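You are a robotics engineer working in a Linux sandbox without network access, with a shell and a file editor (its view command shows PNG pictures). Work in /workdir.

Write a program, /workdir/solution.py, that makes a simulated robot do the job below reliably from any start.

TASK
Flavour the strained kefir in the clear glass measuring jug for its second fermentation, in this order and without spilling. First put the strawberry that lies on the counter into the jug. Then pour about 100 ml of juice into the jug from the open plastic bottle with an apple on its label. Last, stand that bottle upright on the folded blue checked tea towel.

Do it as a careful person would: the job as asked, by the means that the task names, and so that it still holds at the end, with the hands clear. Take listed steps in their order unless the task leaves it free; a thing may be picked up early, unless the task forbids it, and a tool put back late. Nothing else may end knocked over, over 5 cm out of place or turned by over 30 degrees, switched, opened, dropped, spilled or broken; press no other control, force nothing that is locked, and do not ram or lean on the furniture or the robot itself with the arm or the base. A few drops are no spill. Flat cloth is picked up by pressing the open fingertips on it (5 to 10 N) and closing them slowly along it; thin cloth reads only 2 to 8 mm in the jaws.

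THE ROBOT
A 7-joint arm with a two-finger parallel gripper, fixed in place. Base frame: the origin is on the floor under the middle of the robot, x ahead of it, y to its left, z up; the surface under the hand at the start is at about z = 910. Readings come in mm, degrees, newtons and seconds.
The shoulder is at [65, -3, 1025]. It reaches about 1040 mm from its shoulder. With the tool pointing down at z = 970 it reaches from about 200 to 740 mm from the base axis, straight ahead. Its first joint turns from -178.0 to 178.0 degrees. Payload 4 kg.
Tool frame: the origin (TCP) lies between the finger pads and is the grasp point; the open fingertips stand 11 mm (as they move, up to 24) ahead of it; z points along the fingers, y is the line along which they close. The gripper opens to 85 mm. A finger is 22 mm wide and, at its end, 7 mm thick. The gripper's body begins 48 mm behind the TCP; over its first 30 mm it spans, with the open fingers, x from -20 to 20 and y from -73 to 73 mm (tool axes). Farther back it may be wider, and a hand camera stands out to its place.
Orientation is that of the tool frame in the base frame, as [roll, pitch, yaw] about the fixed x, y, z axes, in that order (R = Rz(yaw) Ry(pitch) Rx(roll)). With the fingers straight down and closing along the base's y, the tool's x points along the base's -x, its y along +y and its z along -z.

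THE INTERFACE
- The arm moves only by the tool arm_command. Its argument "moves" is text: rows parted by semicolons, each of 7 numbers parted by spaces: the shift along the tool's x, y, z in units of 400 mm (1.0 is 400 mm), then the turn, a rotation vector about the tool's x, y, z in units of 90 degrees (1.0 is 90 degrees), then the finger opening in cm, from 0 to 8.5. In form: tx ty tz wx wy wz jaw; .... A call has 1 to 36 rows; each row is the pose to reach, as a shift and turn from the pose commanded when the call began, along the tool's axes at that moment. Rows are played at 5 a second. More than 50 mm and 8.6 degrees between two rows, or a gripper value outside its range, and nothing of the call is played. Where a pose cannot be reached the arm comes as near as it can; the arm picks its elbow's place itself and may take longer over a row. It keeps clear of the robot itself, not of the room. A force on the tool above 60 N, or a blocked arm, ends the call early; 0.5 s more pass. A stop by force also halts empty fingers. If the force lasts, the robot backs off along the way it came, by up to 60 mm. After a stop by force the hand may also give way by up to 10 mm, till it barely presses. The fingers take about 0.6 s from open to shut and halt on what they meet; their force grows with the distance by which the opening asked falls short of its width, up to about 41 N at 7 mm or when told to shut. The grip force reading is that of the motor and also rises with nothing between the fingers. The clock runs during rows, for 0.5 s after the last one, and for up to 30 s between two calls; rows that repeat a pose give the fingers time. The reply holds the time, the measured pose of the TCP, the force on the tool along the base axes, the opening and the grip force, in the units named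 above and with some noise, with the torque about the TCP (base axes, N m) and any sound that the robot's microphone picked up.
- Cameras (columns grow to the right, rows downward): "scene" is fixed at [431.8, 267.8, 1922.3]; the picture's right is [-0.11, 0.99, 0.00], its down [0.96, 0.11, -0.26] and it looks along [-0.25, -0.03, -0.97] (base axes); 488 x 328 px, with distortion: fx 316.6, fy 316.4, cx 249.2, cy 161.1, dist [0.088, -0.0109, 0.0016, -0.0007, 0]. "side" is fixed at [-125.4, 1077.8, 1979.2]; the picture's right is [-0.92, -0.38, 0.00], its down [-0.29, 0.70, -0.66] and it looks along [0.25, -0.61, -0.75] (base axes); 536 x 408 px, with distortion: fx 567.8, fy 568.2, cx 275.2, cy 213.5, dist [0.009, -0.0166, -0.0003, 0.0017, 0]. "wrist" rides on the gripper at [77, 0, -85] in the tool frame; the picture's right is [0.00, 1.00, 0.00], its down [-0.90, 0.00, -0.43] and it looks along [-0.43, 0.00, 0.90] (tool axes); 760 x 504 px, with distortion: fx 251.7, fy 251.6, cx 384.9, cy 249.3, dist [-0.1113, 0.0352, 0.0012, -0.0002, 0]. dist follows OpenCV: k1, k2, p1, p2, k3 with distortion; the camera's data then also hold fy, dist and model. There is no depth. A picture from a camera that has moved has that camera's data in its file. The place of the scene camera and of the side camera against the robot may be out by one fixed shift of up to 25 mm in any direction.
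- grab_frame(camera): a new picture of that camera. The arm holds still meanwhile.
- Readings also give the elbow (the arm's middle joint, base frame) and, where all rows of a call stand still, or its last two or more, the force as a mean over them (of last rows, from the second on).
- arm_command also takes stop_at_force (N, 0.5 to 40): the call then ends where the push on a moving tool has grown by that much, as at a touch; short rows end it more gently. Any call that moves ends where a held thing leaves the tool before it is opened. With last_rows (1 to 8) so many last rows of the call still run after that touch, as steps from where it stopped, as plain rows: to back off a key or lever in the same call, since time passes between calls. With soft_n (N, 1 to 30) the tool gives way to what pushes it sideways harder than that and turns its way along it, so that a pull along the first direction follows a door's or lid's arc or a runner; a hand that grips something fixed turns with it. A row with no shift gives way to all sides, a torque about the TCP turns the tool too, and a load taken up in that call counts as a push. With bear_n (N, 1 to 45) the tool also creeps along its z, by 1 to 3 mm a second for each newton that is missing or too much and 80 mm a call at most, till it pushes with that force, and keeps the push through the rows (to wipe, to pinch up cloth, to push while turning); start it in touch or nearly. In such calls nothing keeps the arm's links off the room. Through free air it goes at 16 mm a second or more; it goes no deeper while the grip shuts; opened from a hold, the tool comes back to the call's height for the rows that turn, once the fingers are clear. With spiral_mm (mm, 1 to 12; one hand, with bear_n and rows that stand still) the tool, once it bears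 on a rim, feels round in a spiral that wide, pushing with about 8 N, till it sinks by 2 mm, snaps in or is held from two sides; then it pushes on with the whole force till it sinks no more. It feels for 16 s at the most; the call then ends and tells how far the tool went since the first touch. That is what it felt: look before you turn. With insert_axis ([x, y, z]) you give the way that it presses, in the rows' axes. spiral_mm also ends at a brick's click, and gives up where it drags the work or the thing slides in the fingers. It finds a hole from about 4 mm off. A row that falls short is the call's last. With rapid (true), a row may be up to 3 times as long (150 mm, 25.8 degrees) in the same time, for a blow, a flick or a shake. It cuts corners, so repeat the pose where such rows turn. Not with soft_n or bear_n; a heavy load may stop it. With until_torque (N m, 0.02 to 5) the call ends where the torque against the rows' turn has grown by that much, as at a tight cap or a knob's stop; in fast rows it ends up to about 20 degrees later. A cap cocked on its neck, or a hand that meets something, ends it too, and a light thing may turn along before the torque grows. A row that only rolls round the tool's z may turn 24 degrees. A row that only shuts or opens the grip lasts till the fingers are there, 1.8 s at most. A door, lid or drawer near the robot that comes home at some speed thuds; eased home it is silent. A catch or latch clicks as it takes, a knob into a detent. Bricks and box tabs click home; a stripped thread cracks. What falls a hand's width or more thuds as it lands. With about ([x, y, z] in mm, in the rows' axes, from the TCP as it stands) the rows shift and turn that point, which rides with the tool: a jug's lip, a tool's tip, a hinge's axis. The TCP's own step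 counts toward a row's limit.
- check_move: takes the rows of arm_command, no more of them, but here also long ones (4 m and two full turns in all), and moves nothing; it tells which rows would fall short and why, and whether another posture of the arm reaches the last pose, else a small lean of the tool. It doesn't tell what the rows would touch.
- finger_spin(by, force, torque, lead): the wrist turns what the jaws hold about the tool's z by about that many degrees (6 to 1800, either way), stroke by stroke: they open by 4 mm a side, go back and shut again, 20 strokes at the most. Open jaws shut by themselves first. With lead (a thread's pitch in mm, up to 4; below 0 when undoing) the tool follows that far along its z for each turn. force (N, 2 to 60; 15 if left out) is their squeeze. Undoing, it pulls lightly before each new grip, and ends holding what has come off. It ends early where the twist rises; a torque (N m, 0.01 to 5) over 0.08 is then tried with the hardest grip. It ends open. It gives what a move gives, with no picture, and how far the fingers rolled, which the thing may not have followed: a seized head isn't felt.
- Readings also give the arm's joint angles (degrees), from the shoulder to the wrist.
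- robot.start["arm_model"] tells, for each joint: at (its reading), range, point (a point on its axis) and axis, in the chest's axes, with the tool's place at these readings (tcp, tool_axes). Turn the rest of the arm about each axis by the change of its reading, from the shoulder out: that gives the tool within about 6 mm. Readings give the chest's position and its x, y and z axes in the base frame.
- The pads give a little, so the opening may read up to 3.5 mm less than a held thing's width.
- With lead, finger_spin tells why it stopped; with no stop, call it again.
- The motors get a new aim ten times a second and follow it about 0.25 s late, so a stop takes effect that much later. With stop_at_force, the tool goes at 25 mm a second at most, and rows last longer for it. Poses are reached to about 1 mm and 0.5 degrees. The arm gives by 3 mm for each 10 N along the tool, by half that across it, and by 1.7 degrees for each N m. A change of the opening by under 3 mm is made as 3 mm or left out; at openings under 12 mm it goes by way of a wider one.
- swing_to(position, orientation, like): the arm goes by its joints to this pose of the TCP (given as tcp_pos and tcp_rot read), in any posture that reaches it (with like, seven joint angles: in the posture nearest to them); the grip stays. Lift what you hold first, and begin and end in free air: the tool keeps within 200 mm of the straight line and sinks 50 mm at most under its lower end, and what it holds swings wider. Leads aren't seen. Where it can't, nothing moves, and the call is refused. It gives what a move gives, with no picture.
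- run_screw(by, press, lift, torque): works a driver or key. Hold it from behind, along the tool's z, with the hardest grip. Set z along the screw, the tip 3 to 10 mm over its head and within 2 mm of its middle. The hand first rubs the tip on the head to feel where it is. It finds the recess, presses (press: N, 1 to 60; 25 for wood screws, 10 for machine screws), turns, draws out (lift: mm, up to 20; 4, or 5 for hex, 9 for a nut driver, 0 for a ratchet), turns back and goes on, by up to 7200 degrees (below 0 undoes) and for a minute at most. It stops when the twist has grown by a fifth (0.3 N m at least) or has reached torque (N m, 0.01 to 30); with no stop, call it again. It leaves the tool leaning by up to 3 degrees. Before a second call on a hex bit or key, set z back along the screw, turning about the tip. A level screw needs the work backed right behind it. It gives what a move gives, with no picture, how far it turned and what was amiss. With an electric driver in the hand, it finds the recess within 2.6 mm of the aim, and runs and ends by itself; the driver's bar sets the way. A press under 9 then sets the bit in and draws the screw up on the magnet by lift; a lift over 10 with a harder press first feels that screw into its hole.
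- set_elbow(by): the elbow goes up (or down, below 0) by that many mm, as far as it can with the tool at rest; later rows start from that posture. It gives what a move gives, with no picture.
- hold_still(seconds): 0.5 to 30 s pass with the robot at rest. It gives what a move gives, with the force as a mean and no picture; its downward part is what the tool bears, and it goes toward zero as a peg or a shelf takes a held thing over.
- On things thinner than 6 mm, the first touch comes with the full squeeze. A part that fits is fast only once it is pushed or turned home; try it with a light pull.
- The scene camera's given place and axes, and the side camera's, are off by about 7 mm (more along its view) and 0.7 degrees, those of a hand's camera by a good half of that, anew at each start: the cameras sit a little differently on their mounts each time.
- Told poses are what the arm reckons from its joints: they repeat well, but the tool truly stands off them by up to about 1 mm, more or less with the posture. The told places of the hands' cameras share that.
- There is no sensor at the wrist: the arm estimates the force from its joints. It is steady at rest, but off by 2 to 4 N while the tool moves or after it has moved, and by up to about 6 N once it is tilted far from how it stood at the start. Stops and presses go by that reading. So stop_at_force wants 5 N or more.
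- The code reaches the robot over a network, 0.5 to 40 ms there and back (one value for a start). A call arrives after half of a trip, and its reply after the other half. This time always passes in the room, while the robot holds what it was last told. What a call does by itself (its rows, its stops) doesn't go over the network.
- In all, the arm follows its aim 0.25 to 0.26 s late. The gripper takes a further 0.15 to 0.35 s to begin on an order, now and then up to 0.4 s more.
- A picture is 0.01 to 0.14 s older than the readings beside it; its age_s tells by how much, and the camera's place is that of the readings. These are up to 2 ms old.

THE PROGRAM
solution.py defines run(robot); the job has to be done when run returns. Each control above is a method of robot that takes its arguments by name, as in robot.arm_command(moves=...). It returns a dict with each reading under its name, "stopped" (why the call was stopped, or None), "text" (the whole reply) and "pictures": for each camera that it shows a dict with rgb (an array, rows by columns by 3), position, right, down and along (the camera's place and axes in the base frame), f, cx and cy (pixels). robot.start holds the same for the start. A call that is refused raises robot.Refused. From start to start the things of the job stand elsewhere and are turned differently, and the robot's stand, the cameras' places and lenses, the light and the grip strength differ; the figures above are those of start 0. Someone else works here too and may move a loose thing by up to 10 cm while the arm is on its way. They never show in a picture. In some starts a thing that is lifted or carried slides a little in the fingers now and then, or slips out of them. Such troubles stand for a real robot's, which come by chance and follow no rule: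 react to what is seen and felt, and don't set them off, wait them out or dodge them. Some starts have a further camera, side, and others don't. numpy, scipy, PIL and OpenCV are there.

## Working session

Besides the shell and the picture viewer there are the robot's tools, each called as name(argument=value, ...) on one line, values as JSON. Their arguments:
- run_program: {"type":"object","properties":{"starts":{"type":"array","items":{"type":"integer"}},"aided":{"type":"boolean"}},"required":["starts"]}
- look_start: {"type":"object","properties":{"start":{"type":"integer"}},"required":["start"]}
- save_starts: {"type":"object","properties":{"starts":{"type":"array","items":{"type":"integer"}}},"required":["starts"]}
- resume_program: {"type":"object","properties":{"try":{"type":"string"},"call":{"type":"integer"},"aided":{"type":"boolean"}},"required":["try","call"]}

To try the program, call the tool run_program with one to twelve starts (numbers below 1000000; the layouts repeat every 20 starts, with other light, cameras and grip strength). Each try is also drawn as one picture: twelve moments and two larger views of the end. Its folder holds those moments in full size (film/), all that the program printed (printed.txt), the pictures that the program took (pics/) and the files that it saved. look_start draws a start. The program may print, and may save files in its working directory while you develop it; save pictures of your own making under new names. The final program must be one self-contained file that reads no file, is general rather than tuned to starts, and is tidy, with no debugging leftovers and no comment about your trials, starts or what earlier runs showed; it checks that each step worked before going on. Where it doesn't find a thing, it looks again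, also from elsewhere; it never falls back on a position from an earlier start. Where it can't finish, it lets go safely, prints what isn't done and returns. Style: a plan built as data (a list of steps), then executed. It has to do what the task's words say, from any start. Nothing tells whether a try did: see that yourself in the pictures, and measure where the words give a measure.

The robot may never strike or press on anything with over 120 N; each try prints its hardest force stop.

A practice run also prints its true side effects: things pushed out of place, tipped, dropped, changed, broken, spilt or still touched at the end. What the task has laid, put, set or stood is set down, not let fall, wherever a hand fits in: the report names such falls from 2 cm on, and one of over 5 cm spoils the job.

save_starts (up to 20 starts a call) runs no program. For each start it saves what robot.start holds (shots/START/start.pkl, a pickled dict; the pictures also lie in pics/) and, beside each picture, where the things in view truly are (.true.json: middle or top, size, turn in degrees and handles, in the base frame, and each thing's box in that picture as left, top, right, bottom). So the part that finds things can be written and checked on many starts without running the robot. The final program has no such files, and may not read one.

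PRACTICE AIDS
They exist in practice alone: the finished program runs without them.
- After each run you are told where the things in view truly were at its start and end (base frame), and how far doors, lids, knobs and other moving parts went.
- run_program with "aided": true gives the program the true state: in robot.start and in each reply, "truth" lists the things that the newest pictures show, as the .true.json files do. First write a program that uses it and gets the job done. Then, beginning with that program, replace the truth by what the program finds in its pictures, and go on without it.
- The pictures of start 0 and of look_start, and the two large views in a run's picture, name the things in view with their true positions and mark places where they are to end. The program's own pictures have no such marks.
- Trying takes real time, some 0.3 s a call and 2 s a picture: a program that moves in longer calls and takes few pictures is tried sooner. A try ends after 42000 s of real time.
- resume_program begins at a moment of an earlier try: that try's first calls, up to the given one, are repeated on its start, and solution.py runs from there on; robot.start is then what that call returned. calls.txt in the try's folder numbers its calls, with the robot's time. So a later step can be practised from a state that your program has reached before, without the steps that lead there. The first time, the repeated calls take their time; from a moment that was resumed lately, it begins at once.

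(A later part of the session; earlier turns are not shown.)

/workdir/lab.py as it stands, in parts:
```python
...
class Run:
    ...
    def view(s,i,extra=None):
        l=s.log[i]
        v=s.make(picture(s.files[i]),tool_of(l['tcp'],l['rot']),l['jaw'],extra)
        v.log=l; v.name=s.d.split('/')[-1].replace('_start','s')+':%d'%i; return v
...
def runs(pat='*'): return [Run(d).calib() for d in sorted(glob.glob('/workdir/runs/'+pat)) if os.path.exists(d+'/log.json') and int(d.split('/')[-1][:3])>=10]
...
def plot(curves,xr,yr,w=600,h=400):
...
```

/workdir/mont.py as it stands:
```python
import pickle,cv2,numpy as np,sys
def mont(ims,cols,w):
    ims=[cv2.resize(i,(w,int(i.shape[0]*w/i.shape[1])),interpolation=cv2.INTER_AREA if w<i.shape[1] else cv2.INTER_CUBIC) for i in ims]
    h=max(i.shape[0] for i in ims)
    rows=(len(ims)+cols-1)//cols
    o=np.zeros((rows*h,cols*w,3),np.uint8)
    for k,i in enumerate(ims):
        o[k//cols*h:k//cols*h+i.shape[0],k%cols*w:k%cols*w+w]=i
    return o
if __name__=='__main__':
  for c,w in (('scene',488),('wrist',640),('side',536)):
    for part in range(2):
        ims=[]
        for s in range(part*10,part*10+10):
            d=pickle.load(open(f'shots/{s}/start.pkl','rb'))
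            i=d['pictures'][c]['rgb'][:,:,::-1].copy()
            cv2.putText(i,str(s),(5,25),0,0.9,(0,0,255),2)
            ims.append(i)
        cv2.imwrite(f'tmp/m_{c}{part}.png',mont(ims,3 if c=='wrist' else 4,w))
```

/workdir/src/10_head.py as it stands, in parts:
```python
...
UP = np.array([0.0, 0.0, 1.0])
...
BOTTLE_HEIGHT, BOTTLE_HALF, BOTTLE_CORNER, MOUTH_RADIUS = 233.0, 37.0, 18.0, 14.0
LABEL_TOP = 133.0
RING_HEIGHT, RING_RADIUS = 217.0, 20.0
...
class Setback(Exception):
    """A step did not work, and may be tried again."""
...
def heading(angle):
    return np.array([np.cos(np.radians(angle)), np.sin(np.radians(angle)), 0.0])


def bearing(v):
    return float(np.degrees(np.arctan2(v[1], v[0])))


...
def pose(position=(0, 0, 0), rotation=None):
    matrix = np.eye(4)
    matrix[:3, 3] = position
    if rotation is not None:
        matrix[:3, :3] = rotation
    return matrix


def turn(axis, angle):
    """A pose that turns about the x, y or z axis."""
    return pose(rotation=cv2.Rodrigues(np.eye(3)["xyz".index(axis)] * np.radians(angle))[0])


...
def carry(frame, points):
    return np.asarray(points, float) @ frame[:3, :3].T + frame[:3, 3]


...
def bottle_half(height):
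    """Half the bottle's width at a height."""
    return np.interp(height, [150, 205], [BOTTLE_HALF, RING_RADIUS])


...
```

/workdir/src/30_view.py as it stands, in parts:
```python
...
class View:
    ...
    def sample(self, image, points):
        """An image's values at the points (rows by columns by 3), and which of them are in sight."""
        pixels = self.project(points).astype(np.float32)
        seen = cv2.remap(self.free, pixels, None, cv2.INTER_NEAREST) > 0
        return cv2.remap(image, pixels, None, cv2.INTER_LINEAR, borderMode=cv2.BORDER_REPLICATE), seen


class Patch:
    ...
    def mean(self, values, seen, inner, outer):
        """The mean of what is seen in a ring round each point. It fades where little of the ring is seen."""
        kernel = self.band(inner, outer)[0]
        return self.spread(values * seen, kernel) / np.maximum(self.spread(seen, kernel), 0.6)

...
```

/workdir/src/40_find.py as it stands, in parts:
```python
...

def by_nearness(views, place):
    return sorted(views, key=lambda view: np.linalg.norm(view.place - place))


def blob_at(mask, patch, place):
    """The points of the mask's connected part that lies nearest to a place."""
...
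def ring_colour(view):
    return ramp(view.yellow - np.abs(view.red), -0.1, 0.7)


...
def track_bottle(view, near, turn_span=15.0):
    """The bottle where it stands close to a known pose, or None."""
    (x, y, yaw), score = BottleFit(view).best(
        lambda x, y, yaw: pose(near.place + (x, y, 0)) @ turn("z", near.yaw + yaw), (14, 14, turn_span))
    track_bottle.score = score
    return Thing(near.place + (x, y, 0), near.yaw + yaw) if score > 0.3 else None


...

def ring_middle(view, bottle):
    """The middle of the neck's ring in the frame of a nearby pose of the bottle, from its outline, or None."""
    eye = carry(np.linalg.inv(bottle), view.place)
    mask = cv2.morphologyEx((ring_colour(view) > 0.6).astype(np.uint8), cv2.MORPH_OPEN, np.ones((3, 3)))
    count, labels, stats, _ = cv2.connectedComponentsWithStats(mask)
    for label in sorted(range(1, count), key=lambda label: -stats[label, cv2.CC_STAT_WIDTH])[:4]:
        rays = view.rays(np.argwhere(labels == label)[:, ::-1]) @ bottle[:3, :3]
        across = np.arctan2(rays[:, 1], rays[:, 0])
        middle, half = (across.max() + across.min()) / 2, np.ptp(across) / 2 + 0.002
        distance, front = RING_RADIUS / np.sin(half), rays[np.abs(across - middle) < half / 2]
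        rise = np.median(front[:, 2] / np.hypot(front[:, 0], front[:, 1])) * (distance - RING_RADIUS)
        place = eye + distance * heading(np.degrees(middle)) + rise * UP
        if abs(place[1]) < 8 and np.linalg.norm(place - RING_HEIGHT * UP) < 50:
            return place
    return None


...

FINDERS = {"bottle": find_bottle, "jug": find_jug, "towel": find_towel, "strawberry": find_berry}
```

View /workdir/tmp/a.png

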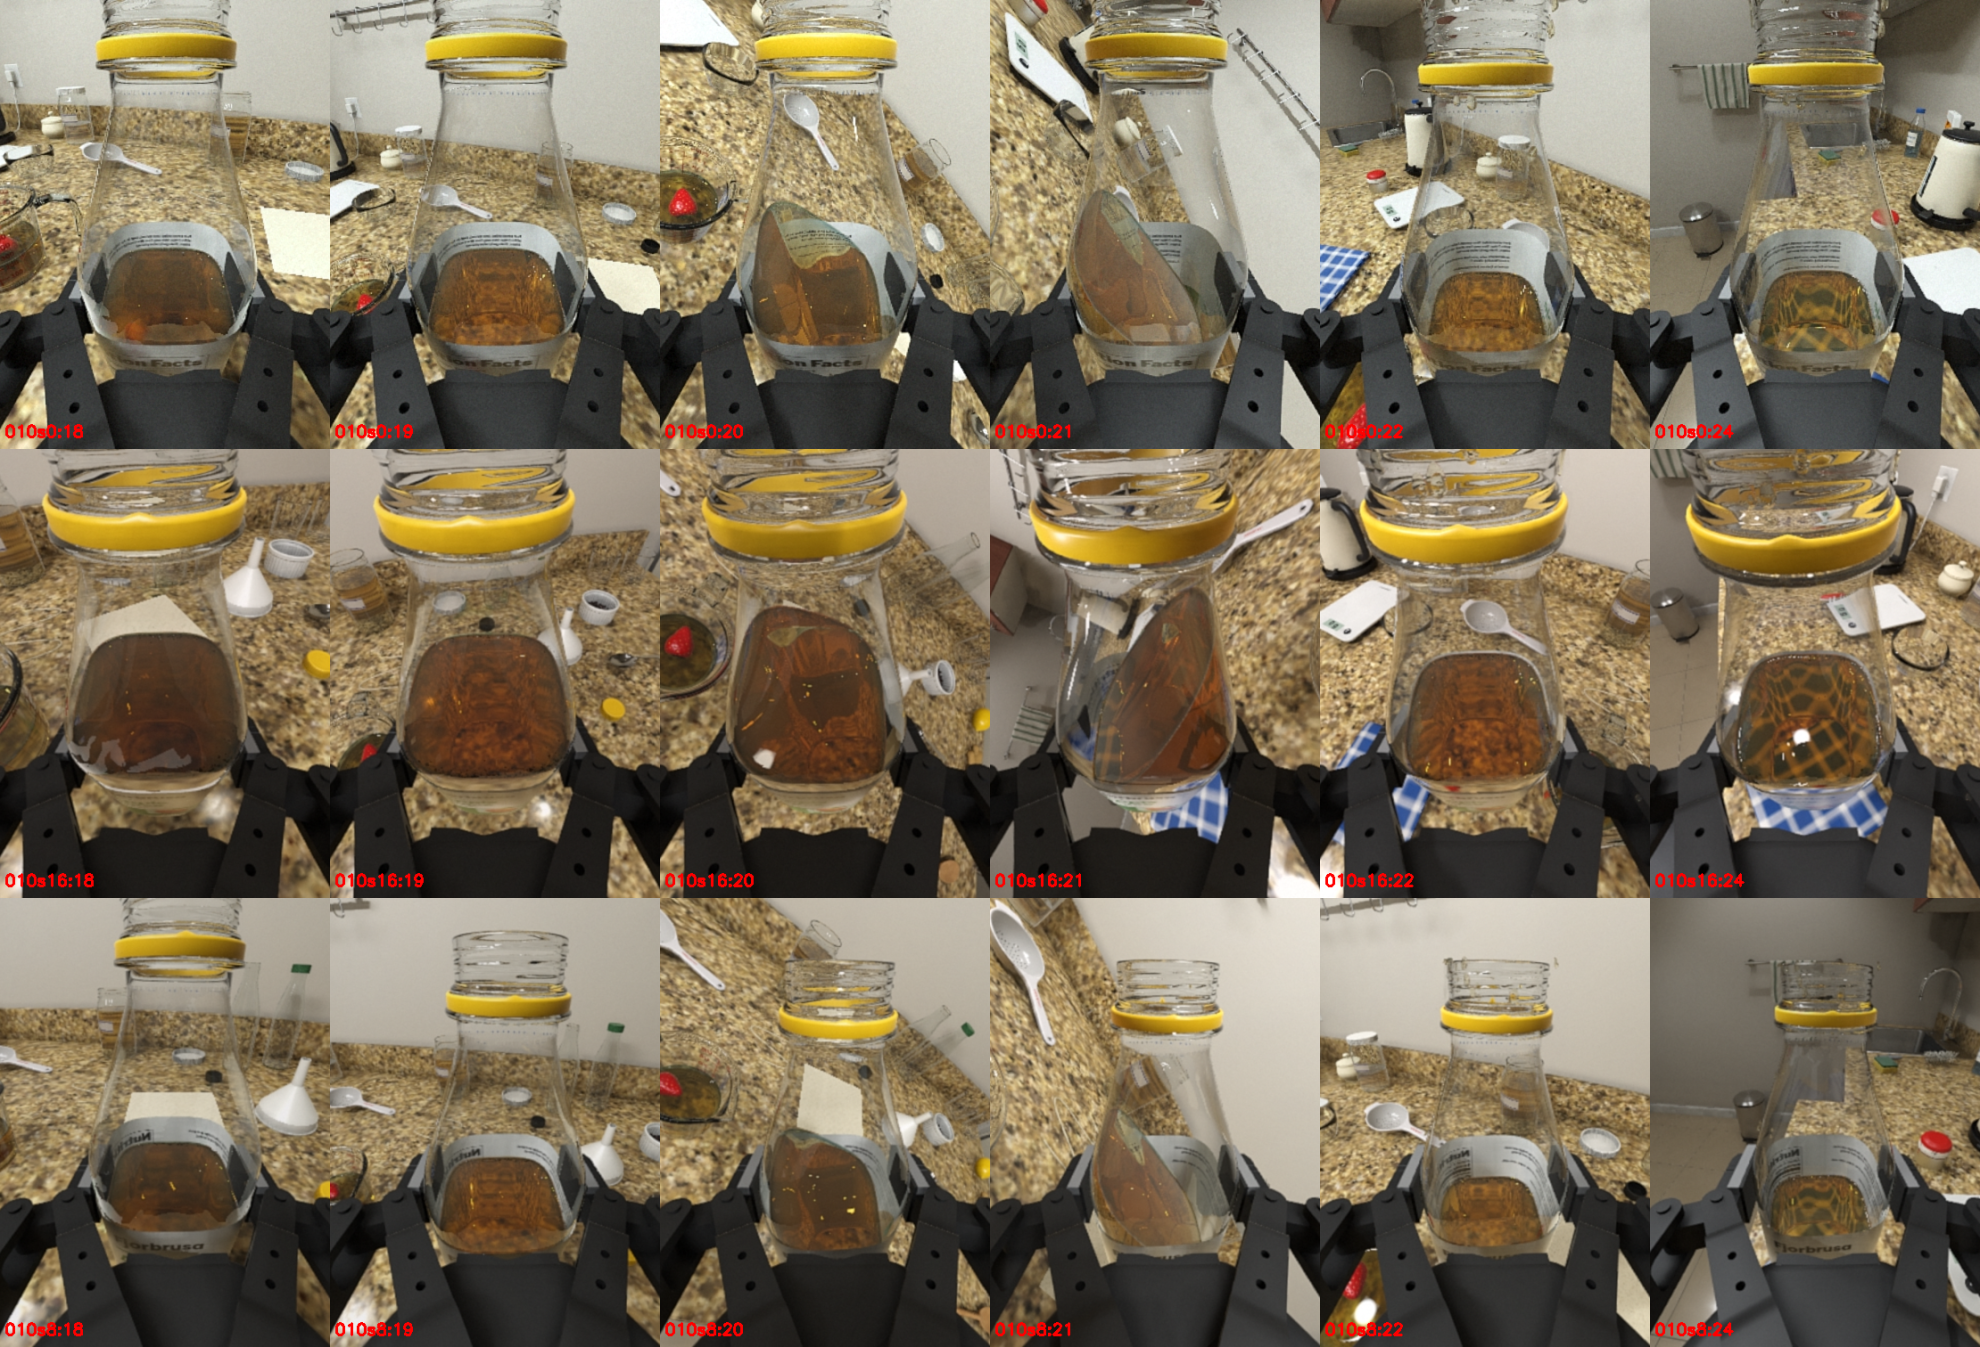

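```bash
cd /workdir && python3 - <<'E'
s=open('src/40_find.py').read()
a=s.index('def ring_middle(view, bottle):'); b=s.index('FINDERS = {')
s=s[:a]+s[b:]
s=s.replace('''def by_nearness(views, place):
    return sorted(views, key=lambda view: np.linalg.norm(view.place - place))


''','').replace("    track_bottle.score = score\n","")
open('src/40_find.py','w').write(s)
open('src/45_hold.py','w').write('''

# ---------------------------------------------------------------- the bottle in the hand

def ring_outline(view, bottle):
    """How the neck's ring shows from the camera, in the axes of a nearby pose of the bottle, or None.

    Gives its bearing, the sine of half the angle that it fills, and the slope up to its front.
    """
    eye = carry(np.linalg.inv(bottle), view.place)
    mask = cv2.morphologyEx((ring_colour(view) > 0.6).astype(np.uint8), cv2.MORPH_OPEN, np.ones((3, 3)))
    count, labels, stats, _ = cv2.connectedComponentsWithStats(mask)
    for label in sorted(range(1, count), key=lambda label: -stats[label, cv2.CC_STAT_WIDTH])[:4]:
        rays = view.rays(np.argwhere(labels == label)[:, ::-1]) @ bottle[:3, :3]
        across = np.arctan2(rays[:, 1], rays[:, 0])
        middle, half = (across.max() + across.min()) / 2, np.ptp(across) / 2 + 0.002
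        distance, front = RING_RADIUS / np.sin(half), rays[np.abs(across - middle) < half / 2]
        slope = np.median(front[:, 2] / np.hypot(front[:, 0], front[:, 1]))
        place = eye + distance * heading(np.degrees(middle)) + slope * (distance - RING_RADIUS) * UP
        if abs(place[1]) < 9 and np.linalg.norm(place - RING_HEIGHT * UP) < 60:
            return np.degrees(middle), np.sin(half), slope
    return None


WALL_HEIGHTS = np.arange(40, 190, 0.25)


def far_wall(view, image, bottle):
    """An image's values from the bottom to the top of the bottle's far wall, as seen from inside."""
    across = np.column_stack([np.ones(21), np.linspace(-0.5, 0.5, 21), np.zeros(21)])
    points = (bottle_half(WALL_HEIGHTS) - 1)[:, None, None] * across + WALL_HEIGHTS[:, None, None] * UP
    return np.median(view.sample(image, carry(bottle, points))[0], axis=1)
''')
E
cat > tmp/t2.py <<'E'
import sys; sys.path.insert(0,'/workdir')
from lab import *
ims=[]
for r in runs():
    v=r.view(18); held=np.array(v.log['held']); 
    c=np.array(v.log['truth']['apple juice bottle']['centre']); held=np.linalg.inv(v.tool)@pose([c[0],c[1],910])@turn('z',bearing(v.tool[:3,2]))
    eye=carry(np.linalg.inv(v.tool@held),v.place); b,s,sl=ring_outline(v,v.tool@held); D0=np.hypot(*eye[:2]); rad=D0*s; h0=eye[2]+sl*(D0-rad)
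    print(r.d,'rad %.1f h0 %.1f'%(rad,h0),eye)
    L=[];W=[]
    for i in range(18,25):
        v=r.view(i); B=v.tool@held; b,s,sl=ring_outline(v,B); D=rad/s; p=eye+D*heading(b)+sl*(D-rad)*UP-h0*UP
        t=v.log['truth']['apple juice bottle']; c=carry(np.linalg.inv(B),t['centre'])-116.5*UP
        print(i,p,'truth centre',c,t['tilt'])
        if i in(18,19,22,24):
            B=B@pose(p*(1,0,1)); L.append((WALL_HEIGHTS,far_wall(v,v.light,B),i)); W.append((WALL_HEIGHTS,far_wall(v,v.warm,B),i))
    ims+=[plot(L,(40,190),(2.5,5.5),900,400),plot(W,(40,190),(-1.5,1.5),900,400)]
cv2.imwrite('tmp/a.png',mont(ims,2,900))
E
python3 tmp/t2.py
```

```text
/workdir/runs/010_start0 rad 18.1 h0 217.5 [-75.3   0.3 213.1]
18 [0.  0.4 0. ] truth centre [0.  0.  0.5] 0
19 [-0.2  0.4  0. ] truth centre [-0.5  0.2 -0.1] 0
20 [-2.  -0.1 -0.3] truth centre [-0.5 -0.2  0.3] 40
21 [-1.2 -0.6  0. ] truth centre [-0.2  0.  -0.5] 60
22 [-0.5  0.8 -5.3] truth centre [-0.3 -0.1 -5.3] 1
23 [-1.9  0.1 -5.3] truth centre [-0.7 -0.6 -4.8] 41
24 [-1.5  0.3 -5.2] truth centre [-0.1 -0.3 -4.5] 1
/workdir/runs/010_start16 rad 19.2 h0 217.7 [-53.1  -3.9 229.4]
18 [ 0.  -0.3  0. ] truth centre [ 0.   0.  -0.5] 0
19 [ 0.8 -0.3 -0.8] truth centre [-0.2  0.1 -0.2] 0
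20 [-0.7 -0.1 -0.7] truth centre [0.6 0.5 0.2] 40
21 [-1.8 -0.1 -1. ] truth centre [-0.2 -0.3 -0.5] 60
22 [-1.9 -0.  -0.9] truth centre [ 0.   0.1 -0.4] 2
23 [-2.9 -0.2 -1. ] truth centre [0.2 0.5 0.2] 39
24 [-3.9 -0.2 -1.3] truth centre [ 0.3  0.2 -0.6] 3
/workdir/runs/010_start8 rad 17.8 h0 217.4 [-79.4   3.3 213. ]
18 [-0.  -0.6  0. ] truth centre [-0.   0.   0.5] 1
19 [ -5.2  -0.7 -12.7] truth centre [ -1.9   0.7 -12.4] 0
20 [ -5.6  -0.9 -17.9] truth centre [  1.9   0.3 -17.5] 39
21 [ -0.2  -0.6 -17.6] truth centre [  3.    0.3 -17.3] 59
22 [  0.4  -0.7 -17.8] truth centre [  3.3   0.5 -17.9] 1
23 [  7.6  -0.8 -18. ] truth centre [  7.2   0.2 -18.8] 42
24 [  7.4  -0.7 -17.7] truth centre [  6.9   0.1 -18.5] 3
```

View /workdir/tmp/a.png

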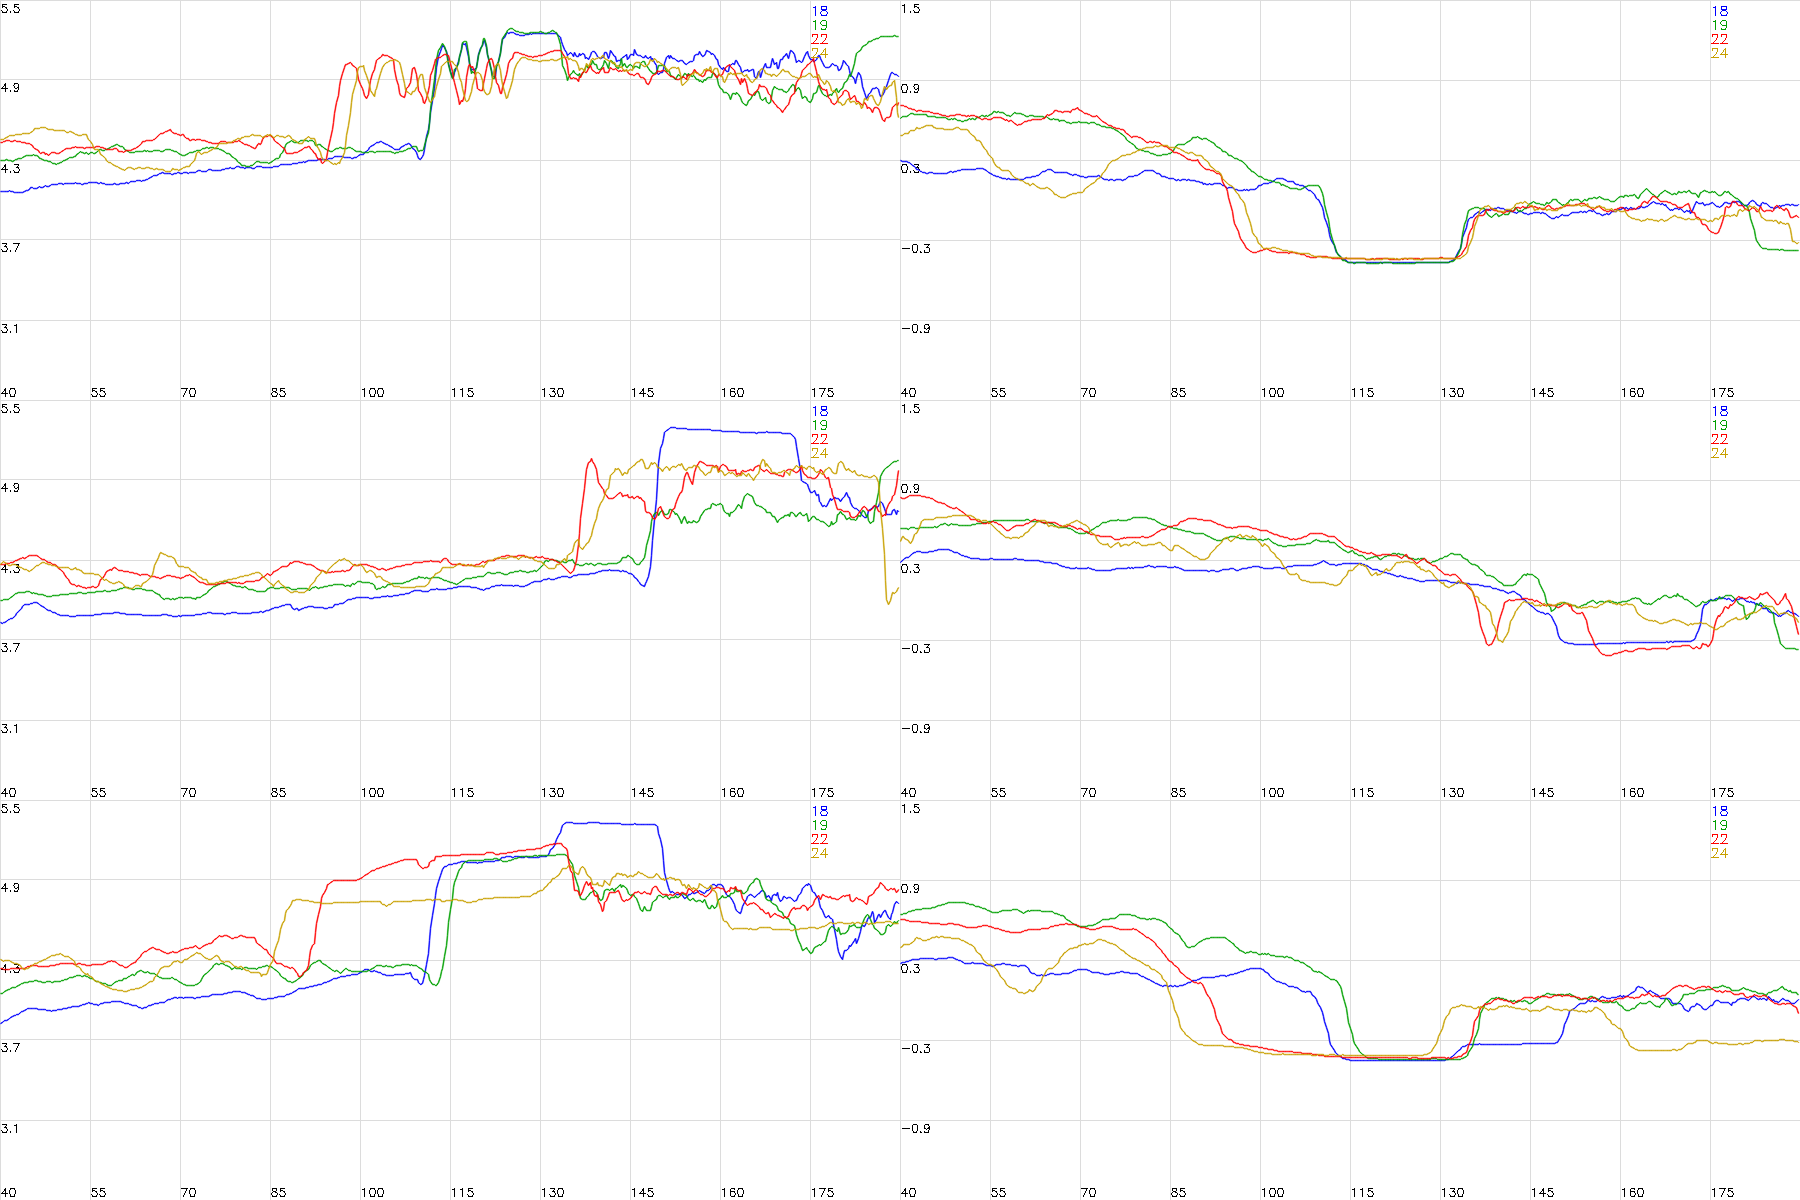

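```bash
cd /workdir && for k in 0 8 16; do echo == $k; grep -E "meter|TRUTH" runs/010_start$k/printed.txt | awk '/meter/{f=1} f' | sed -E "s/\['[^]]*\]//; s/ q .*//; s/ w .*//" | awk '{ if ($2=="hold_") printf "%s:%s%s%s ", $4,$9,$10,$11; else if ($1=="TRUTH") printf "<%s %s> ", substr($2,1,1), $(NF-2); else printf "\nM %s ", $4}' | tail -n 9; echo; done
```

```text
== 0
M 119.1 120.1:[-4.45,1.8,-5.6] 121.2:[-4.46,1.79,-5.63] 122.2:[-4.48,1.79,-5.63] 
M 122.9 124.0:[-4.93,1.77,-4.61] 125.0:[-4.93,1.77,-4.6] 126.0:[-4.95,1.77,-4.59] 
M 126.9 127.9:[-5.56,0.21,-3.84] 129.0:[-5.54,0.22,-3.83] 130.0:[-5.53,0.21,-3.82] 
M 130.7 131.8:[-5.29,2.01,-4.79] 132.8:[-5.28,1.99,-4.8] 133.8:[-5.31,1.98,-4.8] 
M 134.6 135.6:[-5.73,2.13,-4.14] 136.6:[-5.74,2.11,-4.14] 137.7:[-5.76,2.1,-4.15] 
M 138.4 <s 947.0]> 139.4:[-4.75,1.84,-5.57] <s 948.0]> 140.5:[-4.77,1.85,-5.51] <s 948.0]> 141.5:[-4.78,1.86,-5.43] 142.5:[-4.77,1.86,-5.36] 143.6:[-4.78,1.86,-5.31] 144.6:[-4.76,1.87,-5.26] 145.6:[-4.77,1.88,-5.23] 
M 146.4 <s 953.0]> 147.4:[-4.35,1.79,-4.8] 148.5:[-4.33,1.79,-4.76] 149.5:[-4.33,1.79,-4.72] 
M 150.2 151.3:[-5.05,2.44,-3.81] 152.3:[-5.03,2.44,-3.69] <s 958.0]> 153.3:[-5.03,2.44,-3.61] <a 1071.0]> 
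M 154.9 <a 1088.0]> <a 1147.0]> <a 1145.0]> <a 1147.0]> <a 1053.0]> <a 1043.0]> 
== 8
M 107.6 108.6:[-1.75,-1.23,-11.05] 109.6:[-1.76,-1.22,-11.04] 110.6:[-1.77,-1.23,-11.05] 
M 111.3 112.3:[-1.18,-0.44,-9.89] 113.3:[-1.19,-0.44,-9.89] 114.3:[-1.19,-0.46,-9.88] 
M 115.0 116.0:[-0.95,0.21,-10.08] 117.0:[-0.96,0.21,-10.08] 118.0:[-0.94,0.2,-10.08] 
M 118.8 119.8:[1.93,-1.03,-10.17] 120.8:[1.9,-1.04,-10.17] 121.8:[1.91,-1.04,-10.18] 
M 122.5 123.5:[0.36,-1.2,-8.4] 124.5:[0.36,-1.22,-8.39] 125.5:[0.39,-1.22,-8.38] 
M 126.2 127.2:[-0.92,0.48,-7.88] 128.2:[-0.92,0.45,-7.88] 129.2:[-0.93,0.46,-7.89] 
M 129.9 130.9:[-0.82,1.11,-8.82] 132.0:[-0.8,1.1,-8.77] 133.0:[-0.81,1.11,-8.73] 134.0:[-0.8,1.09,-8.69] 
M 134.7 <s 952.0]> 135.7:[-0.12,-0.17,-9.35] 136.7:[-0.14,-0.16,-9.2] 137.7:[-0.14,-0.16,-9.08] 138.7:[-0.14,-0.17,-9.0] 139.8:[-0.14,-0.18,-8.92] 140.8:[-0.14,-0.17,-8.88] 141.8:[-0.15,-0.19,-8.83] 142.8:[-0.15,-0.19,-8.8] 143.8:[-0.14,-0.19,-8.77] 144.8:[-0.15,-0.19,-8.74] 145.8:[-0.17,-0.2,-8.72] <a 1061.0]> 
M 147.3 <a 1072.0]> <a 1133.0]> <a 1130.0]> <a 1132.0]> <a 1044.0]> <a 1043.0]> 
== 16
M 110.0 111.0:[-1.9,0.66,-8.86] 112.0:[-1.91,0.63,-8.86] 113.0:[-1.93,0.64,-8.86] 
M 113.7 114.7:[-1.34,1.51,-10.47] 115.7:[-1.35,1.54,-10.46] 116.7:[-1.34,1.54,-10.43] 
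M 117.5 118.6:[-0.87,-0.16,-10.06] 119.6:[-0.88,-0.19,-10.06] 120.6:[-0.92,-0.22,-10.05] 121.6:[-0.92,-0.22,-10.04] 122.6:[-0.91,-0.25,-10.05] 
M 123.3 124.3:[-1.78,1.01,-10.01] 125.3:[-1.8,1.03,-10.01] 126.4:[-1.79,1.06,-10.03] 
M 127.1 128.1:[-1.26,0.95,-10.92] 129.1:[-1.24,0.94,-10.91] 130.1:[-1.24,0.91,-10.87] 
M 131.1 <s 947.0]> 132.1:[-1.39,1.08,-9.79] 133.1:[-1.4,1.05,-9.71] 134.1:[-1.4,1.05,-9.64] 135.1:[-1.43,1.03,-9.6] 136.1:[-1.44,1.01,-9.56] 
M 136.8 <s 951.0]> 137.8:[-1.27,2.92,-8.23] 138.8:[-1.27,2.88,-8.18] 139.8:[-1.34,2.88,-8.14] 140.8:[-1.33,2.84,-8.1] 141.8:[-1.33,2.83,-8.11] 
M 142.6 143.6:[-1.09,1.57,-7.69] 144.6:[-1.09,1.55,-7.62] 145.6:[-1.11,1.56,-7.54] 146.6:[-1.1,1.54,-7.47] <a 1066.0]> 
M 148.1 <a 1088.0]> <a 1150.0]> <a 1148.0]> <a 1151.0]> <a 1063.0]> <a 1044.0]> <a 1043.0]> 
```

```bash
cd /workdir && cat > src/45_hold.py <<'E'


# ---------------------------------------------------------------- the bottle in the hand

def ring_outline(view, bottle):
    """How the neck's ring shows from the camera, in the frame of a nearby pose of the bottle, or None.

    Gives the camera's place, the direction to the ring, the sine of half the angle it fills and the slope to its front.
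    """
    eye = carry(np.linalg.inv(bottle), view.place)
    mask = cv2.morphologyEx((ring_colour(view) > 0.6).astype(np.uint8), cv2.MORPH_OPEN, np.ones((3, 3)))
    count, labels, stats, _ = cv2.connectedComponentsWithStats(mask)
    for label in sorted(range(1, count), key=lambda label: -stats[label, cv2.CC_STAT_WIDTH])[:5]:
        rays = view.rays(np.argwhere(labels == label)[:, ::-1]) @ bottle[:3, :3]
        across = np.arctan2(rays[:, 1], rays[:, 0])
        middle, half = (across.max() + across.min()) / 2, np.ptp(across) / 2 + 0.002
        front = rays[np.abs(across - middle) < half / 2]
        outline = eye, heading(np.degrees(middle)), np.sin(half), np.median(front[:, 2] / np.hypot(*front[:, :2].T))
        place = ring_middle(outline, RING_RADIUS - 1.5)
        if abs(place[1]) < 9 and np.linalg.norm(place - RING_HEIGHT * UP) < 60:
            return outline
    return None


def ring_middle(outline, radius):
    eye, direction, sine, slope = outline
    return eye + radius / sine * direction + slope * (radius / sine - radius) * UP


def wall_steps(view, image, bottle, heights, span):
    """By how much an image's values rise across each height of the bottle's far wall, as seen from inside."""
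    def mean_at(offsets):
        levels = (heights[:, None] + offsets)[..., None, None]
        across = np.column_stack([np.ones(21), np.linspace(-0.5, 0.5, 21), np.zeros(21)])
        points = ((bottle_half(levels) - 1) * across + levels * UP).reshape(-1, 21, 3)
        return np.median(view.sample(image, carry(bottle, points))[0], axis=1).reshape(len(heights), -1).mean(axis=1)

    offsets = np.linspace(0.2, span, 6)
    return mean_at(offsets) - mean_at(-offsets)


def first_step(view, image, bottle, low, high, span, least):
    """The lowest height of the far wall where an image's values step up by so much, or None."""
    heights = np.arange(low, high, 0.25)
    steps = wall_steps(view, image, bottle, heights, span) if len(heights) else np.zeros(0)
    if not (steps > least).any():
        return None
    first = np.argmax(steps > least)
    return heights[first + np.argmax(steps[first:first + int(6 * span)])]


class Hold:
    """How the bottle sits in the fingers. The first view shows it still standing at a known pose."""

    def __init__(self, view, tool, bottle):
        self.pose = np.linalg.inv(tool) @ bottle
        outline = ring_outline(view, bottle)
        if outline is None:
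            raise Setback("the bottle is not seen between the fingers")
        self.radius = np.hypot(*outline[0][:2]) * outline[2]
        self.ring = ring_middle(outline, self.radius)

    def follow(self, view, tool):
        """Shifts the pose as the ring has slid."""
        outline = ring_outline(view, tool @ self.pose)
        if outline is not None:
            self.pose = self.pose @ pose((ring_middle(outline, self.radius) - self.ring) * (1, 0, 1))

    def swivelled(self, pitch):
        return self.pose @ pose(self.ring) @ turn("y", pitch) @ pose(-self.ring)

    def level(self, view, tool):
        """The height of the juice in the upright bottle, or None.

        Where the label shows above the juice, its top edge tells how the bottle has swivelled between the pads.
        """
        def edges(held):
            juice = first_step(view, view.light - view.warm, tool @ held, 45, 190, 3.0, 0.45)
            return juice, juice and first_step(view, view.warm, tool @ held, max(juice + 1.5, 120), 146, 1.2, 0.06)

        for _ in range(2):
            label = edges(self.pose)[1]
            if label:
                self.pose = self.swivelled((LABEL_TOP - label) / 1.7)
        juice = edges(self.pose)[0]
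        return juice and float((tool @ self.pose)[2, :3] @ (BOTTLE_HALF - 1, 0, juice))
E
cat > tmp/t2.py <<'E'
import sys; sys.path.insert(0,'/workdir')
from lab import *
for r in runs():
    v=r.view(18)
    c=np.array(v.log['truth']['apple juice bottle']['centre']); B=pose([c[0],c[1],910])@turn('z',bearing(v.tool[:3,2]))
    h=Hold(v,v.tool,B); h0=h.pose.copy()
    for i in range(18,25):
        v=r.view(i); t0=time.time(); h.follow(v,v.tool); lev=h.level(v,v.tool) if i in(18,19,22,24) else None
        B=v.tool@h.pose; t=v.log['truth']['apple juice bottle']; c=carry(np.linalg.inv(B),t['centre'])-116.5*UP
        print(r.k,i,'level',lev and round(lev,1),'err',c,'tilt %.1f'%np.degrees(np.arccos(min(1,B[2,2]))),t['tilt'],'pitch %.1f'%np.degrees(np.arcsin((np.linalg.inv(h0)@h.pose)[0,2])),'%.2fs'%(time.time()-t0))
E
python3 tmp/t2.py
```

```text
0 18 level 111.0 err [-0.8  0.   0.5] tilt 0.4 0 pitch -0.4 0.04s
0 19 level 111.2 err [-0.8  0.2 -0.2] tilt 0.3 0 pitch -0.4 0.04s
0 20 level None err [ 1.1 -0.2  0. ] tilt 40.1 40 pitch -0.4 0.00s
0 21 level None err [-0.4  0.  -1. ] tilt 59.8 60 pitch -0.4 0.00s
0 22 level 93.1 err [-1.7 -0.1 -0.2] tilt 0.6 1 pitch -0.6 0.03s
0 23 level None err [-0.3 -0.6 -0.1] tilt 40.2 41 pitch -0.6 0.00s
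0 24 level 94.6 err [-1.  -0.3  0.5] tilt 0.6 1 pitch -0.9 0.04s
16 18 level 149.2 err [ 0.   0.  -0.5] tilt 0.0 0 pitch 0.0 0.03s
16 19 level 147.9 err [-1.2  0.1  0.8] tilt 0.2 0 pitch 0.0 0.03s
16 20 level None err [1.3 0.5 0.5] tilt 40.4 40 pitch 0.0 0.00s
16 21 level None err [ 0.8 -0.3  1.4] tilt 59.9 60 pitch 0.0 0.00s
16 22 level 131.4 err [-3.3  0.1  0.7] tilt 2.5 2 pitch -2.4 0.03s
16 23 level None err [-1.7  0.5  0.2] tilt 38.9 39 pitch -2.4 0.00s
16 24 level 132.1 err [-2.   0.2  0.3] tilt 3.3 3 pitch -2.9 0.04s
8 18 level 111.5 err [0.  0.  0.5] tilt 0.0 1 pitch 0.0 0.04s
8 19 level 111.9 err [0.6 0.7 0.3] tilt 1.5 0 pitch -1.6 0.04s
8 20 level None err [4.9 0.3 0.3] tilt 39.2 39 pitch -1.6 0.00s
8 21 level None err [0.3 0.3 0.5] tilt 59.6 59 pitch -1.6 0.00s
8 22 level 89.7 err [ 1.5  0.5 -0.8] tilt 1.1 1 pitch -1.0 0.04s
8 23 level None err [-1.7  0.2 -0.7] tilt 39.7 42 pitch -1.0 0.00s
8 24 level 90.4 err [ 2.9  0.1 -1.3] tilt 1.6 3 pitch 1.6 0.04s
```

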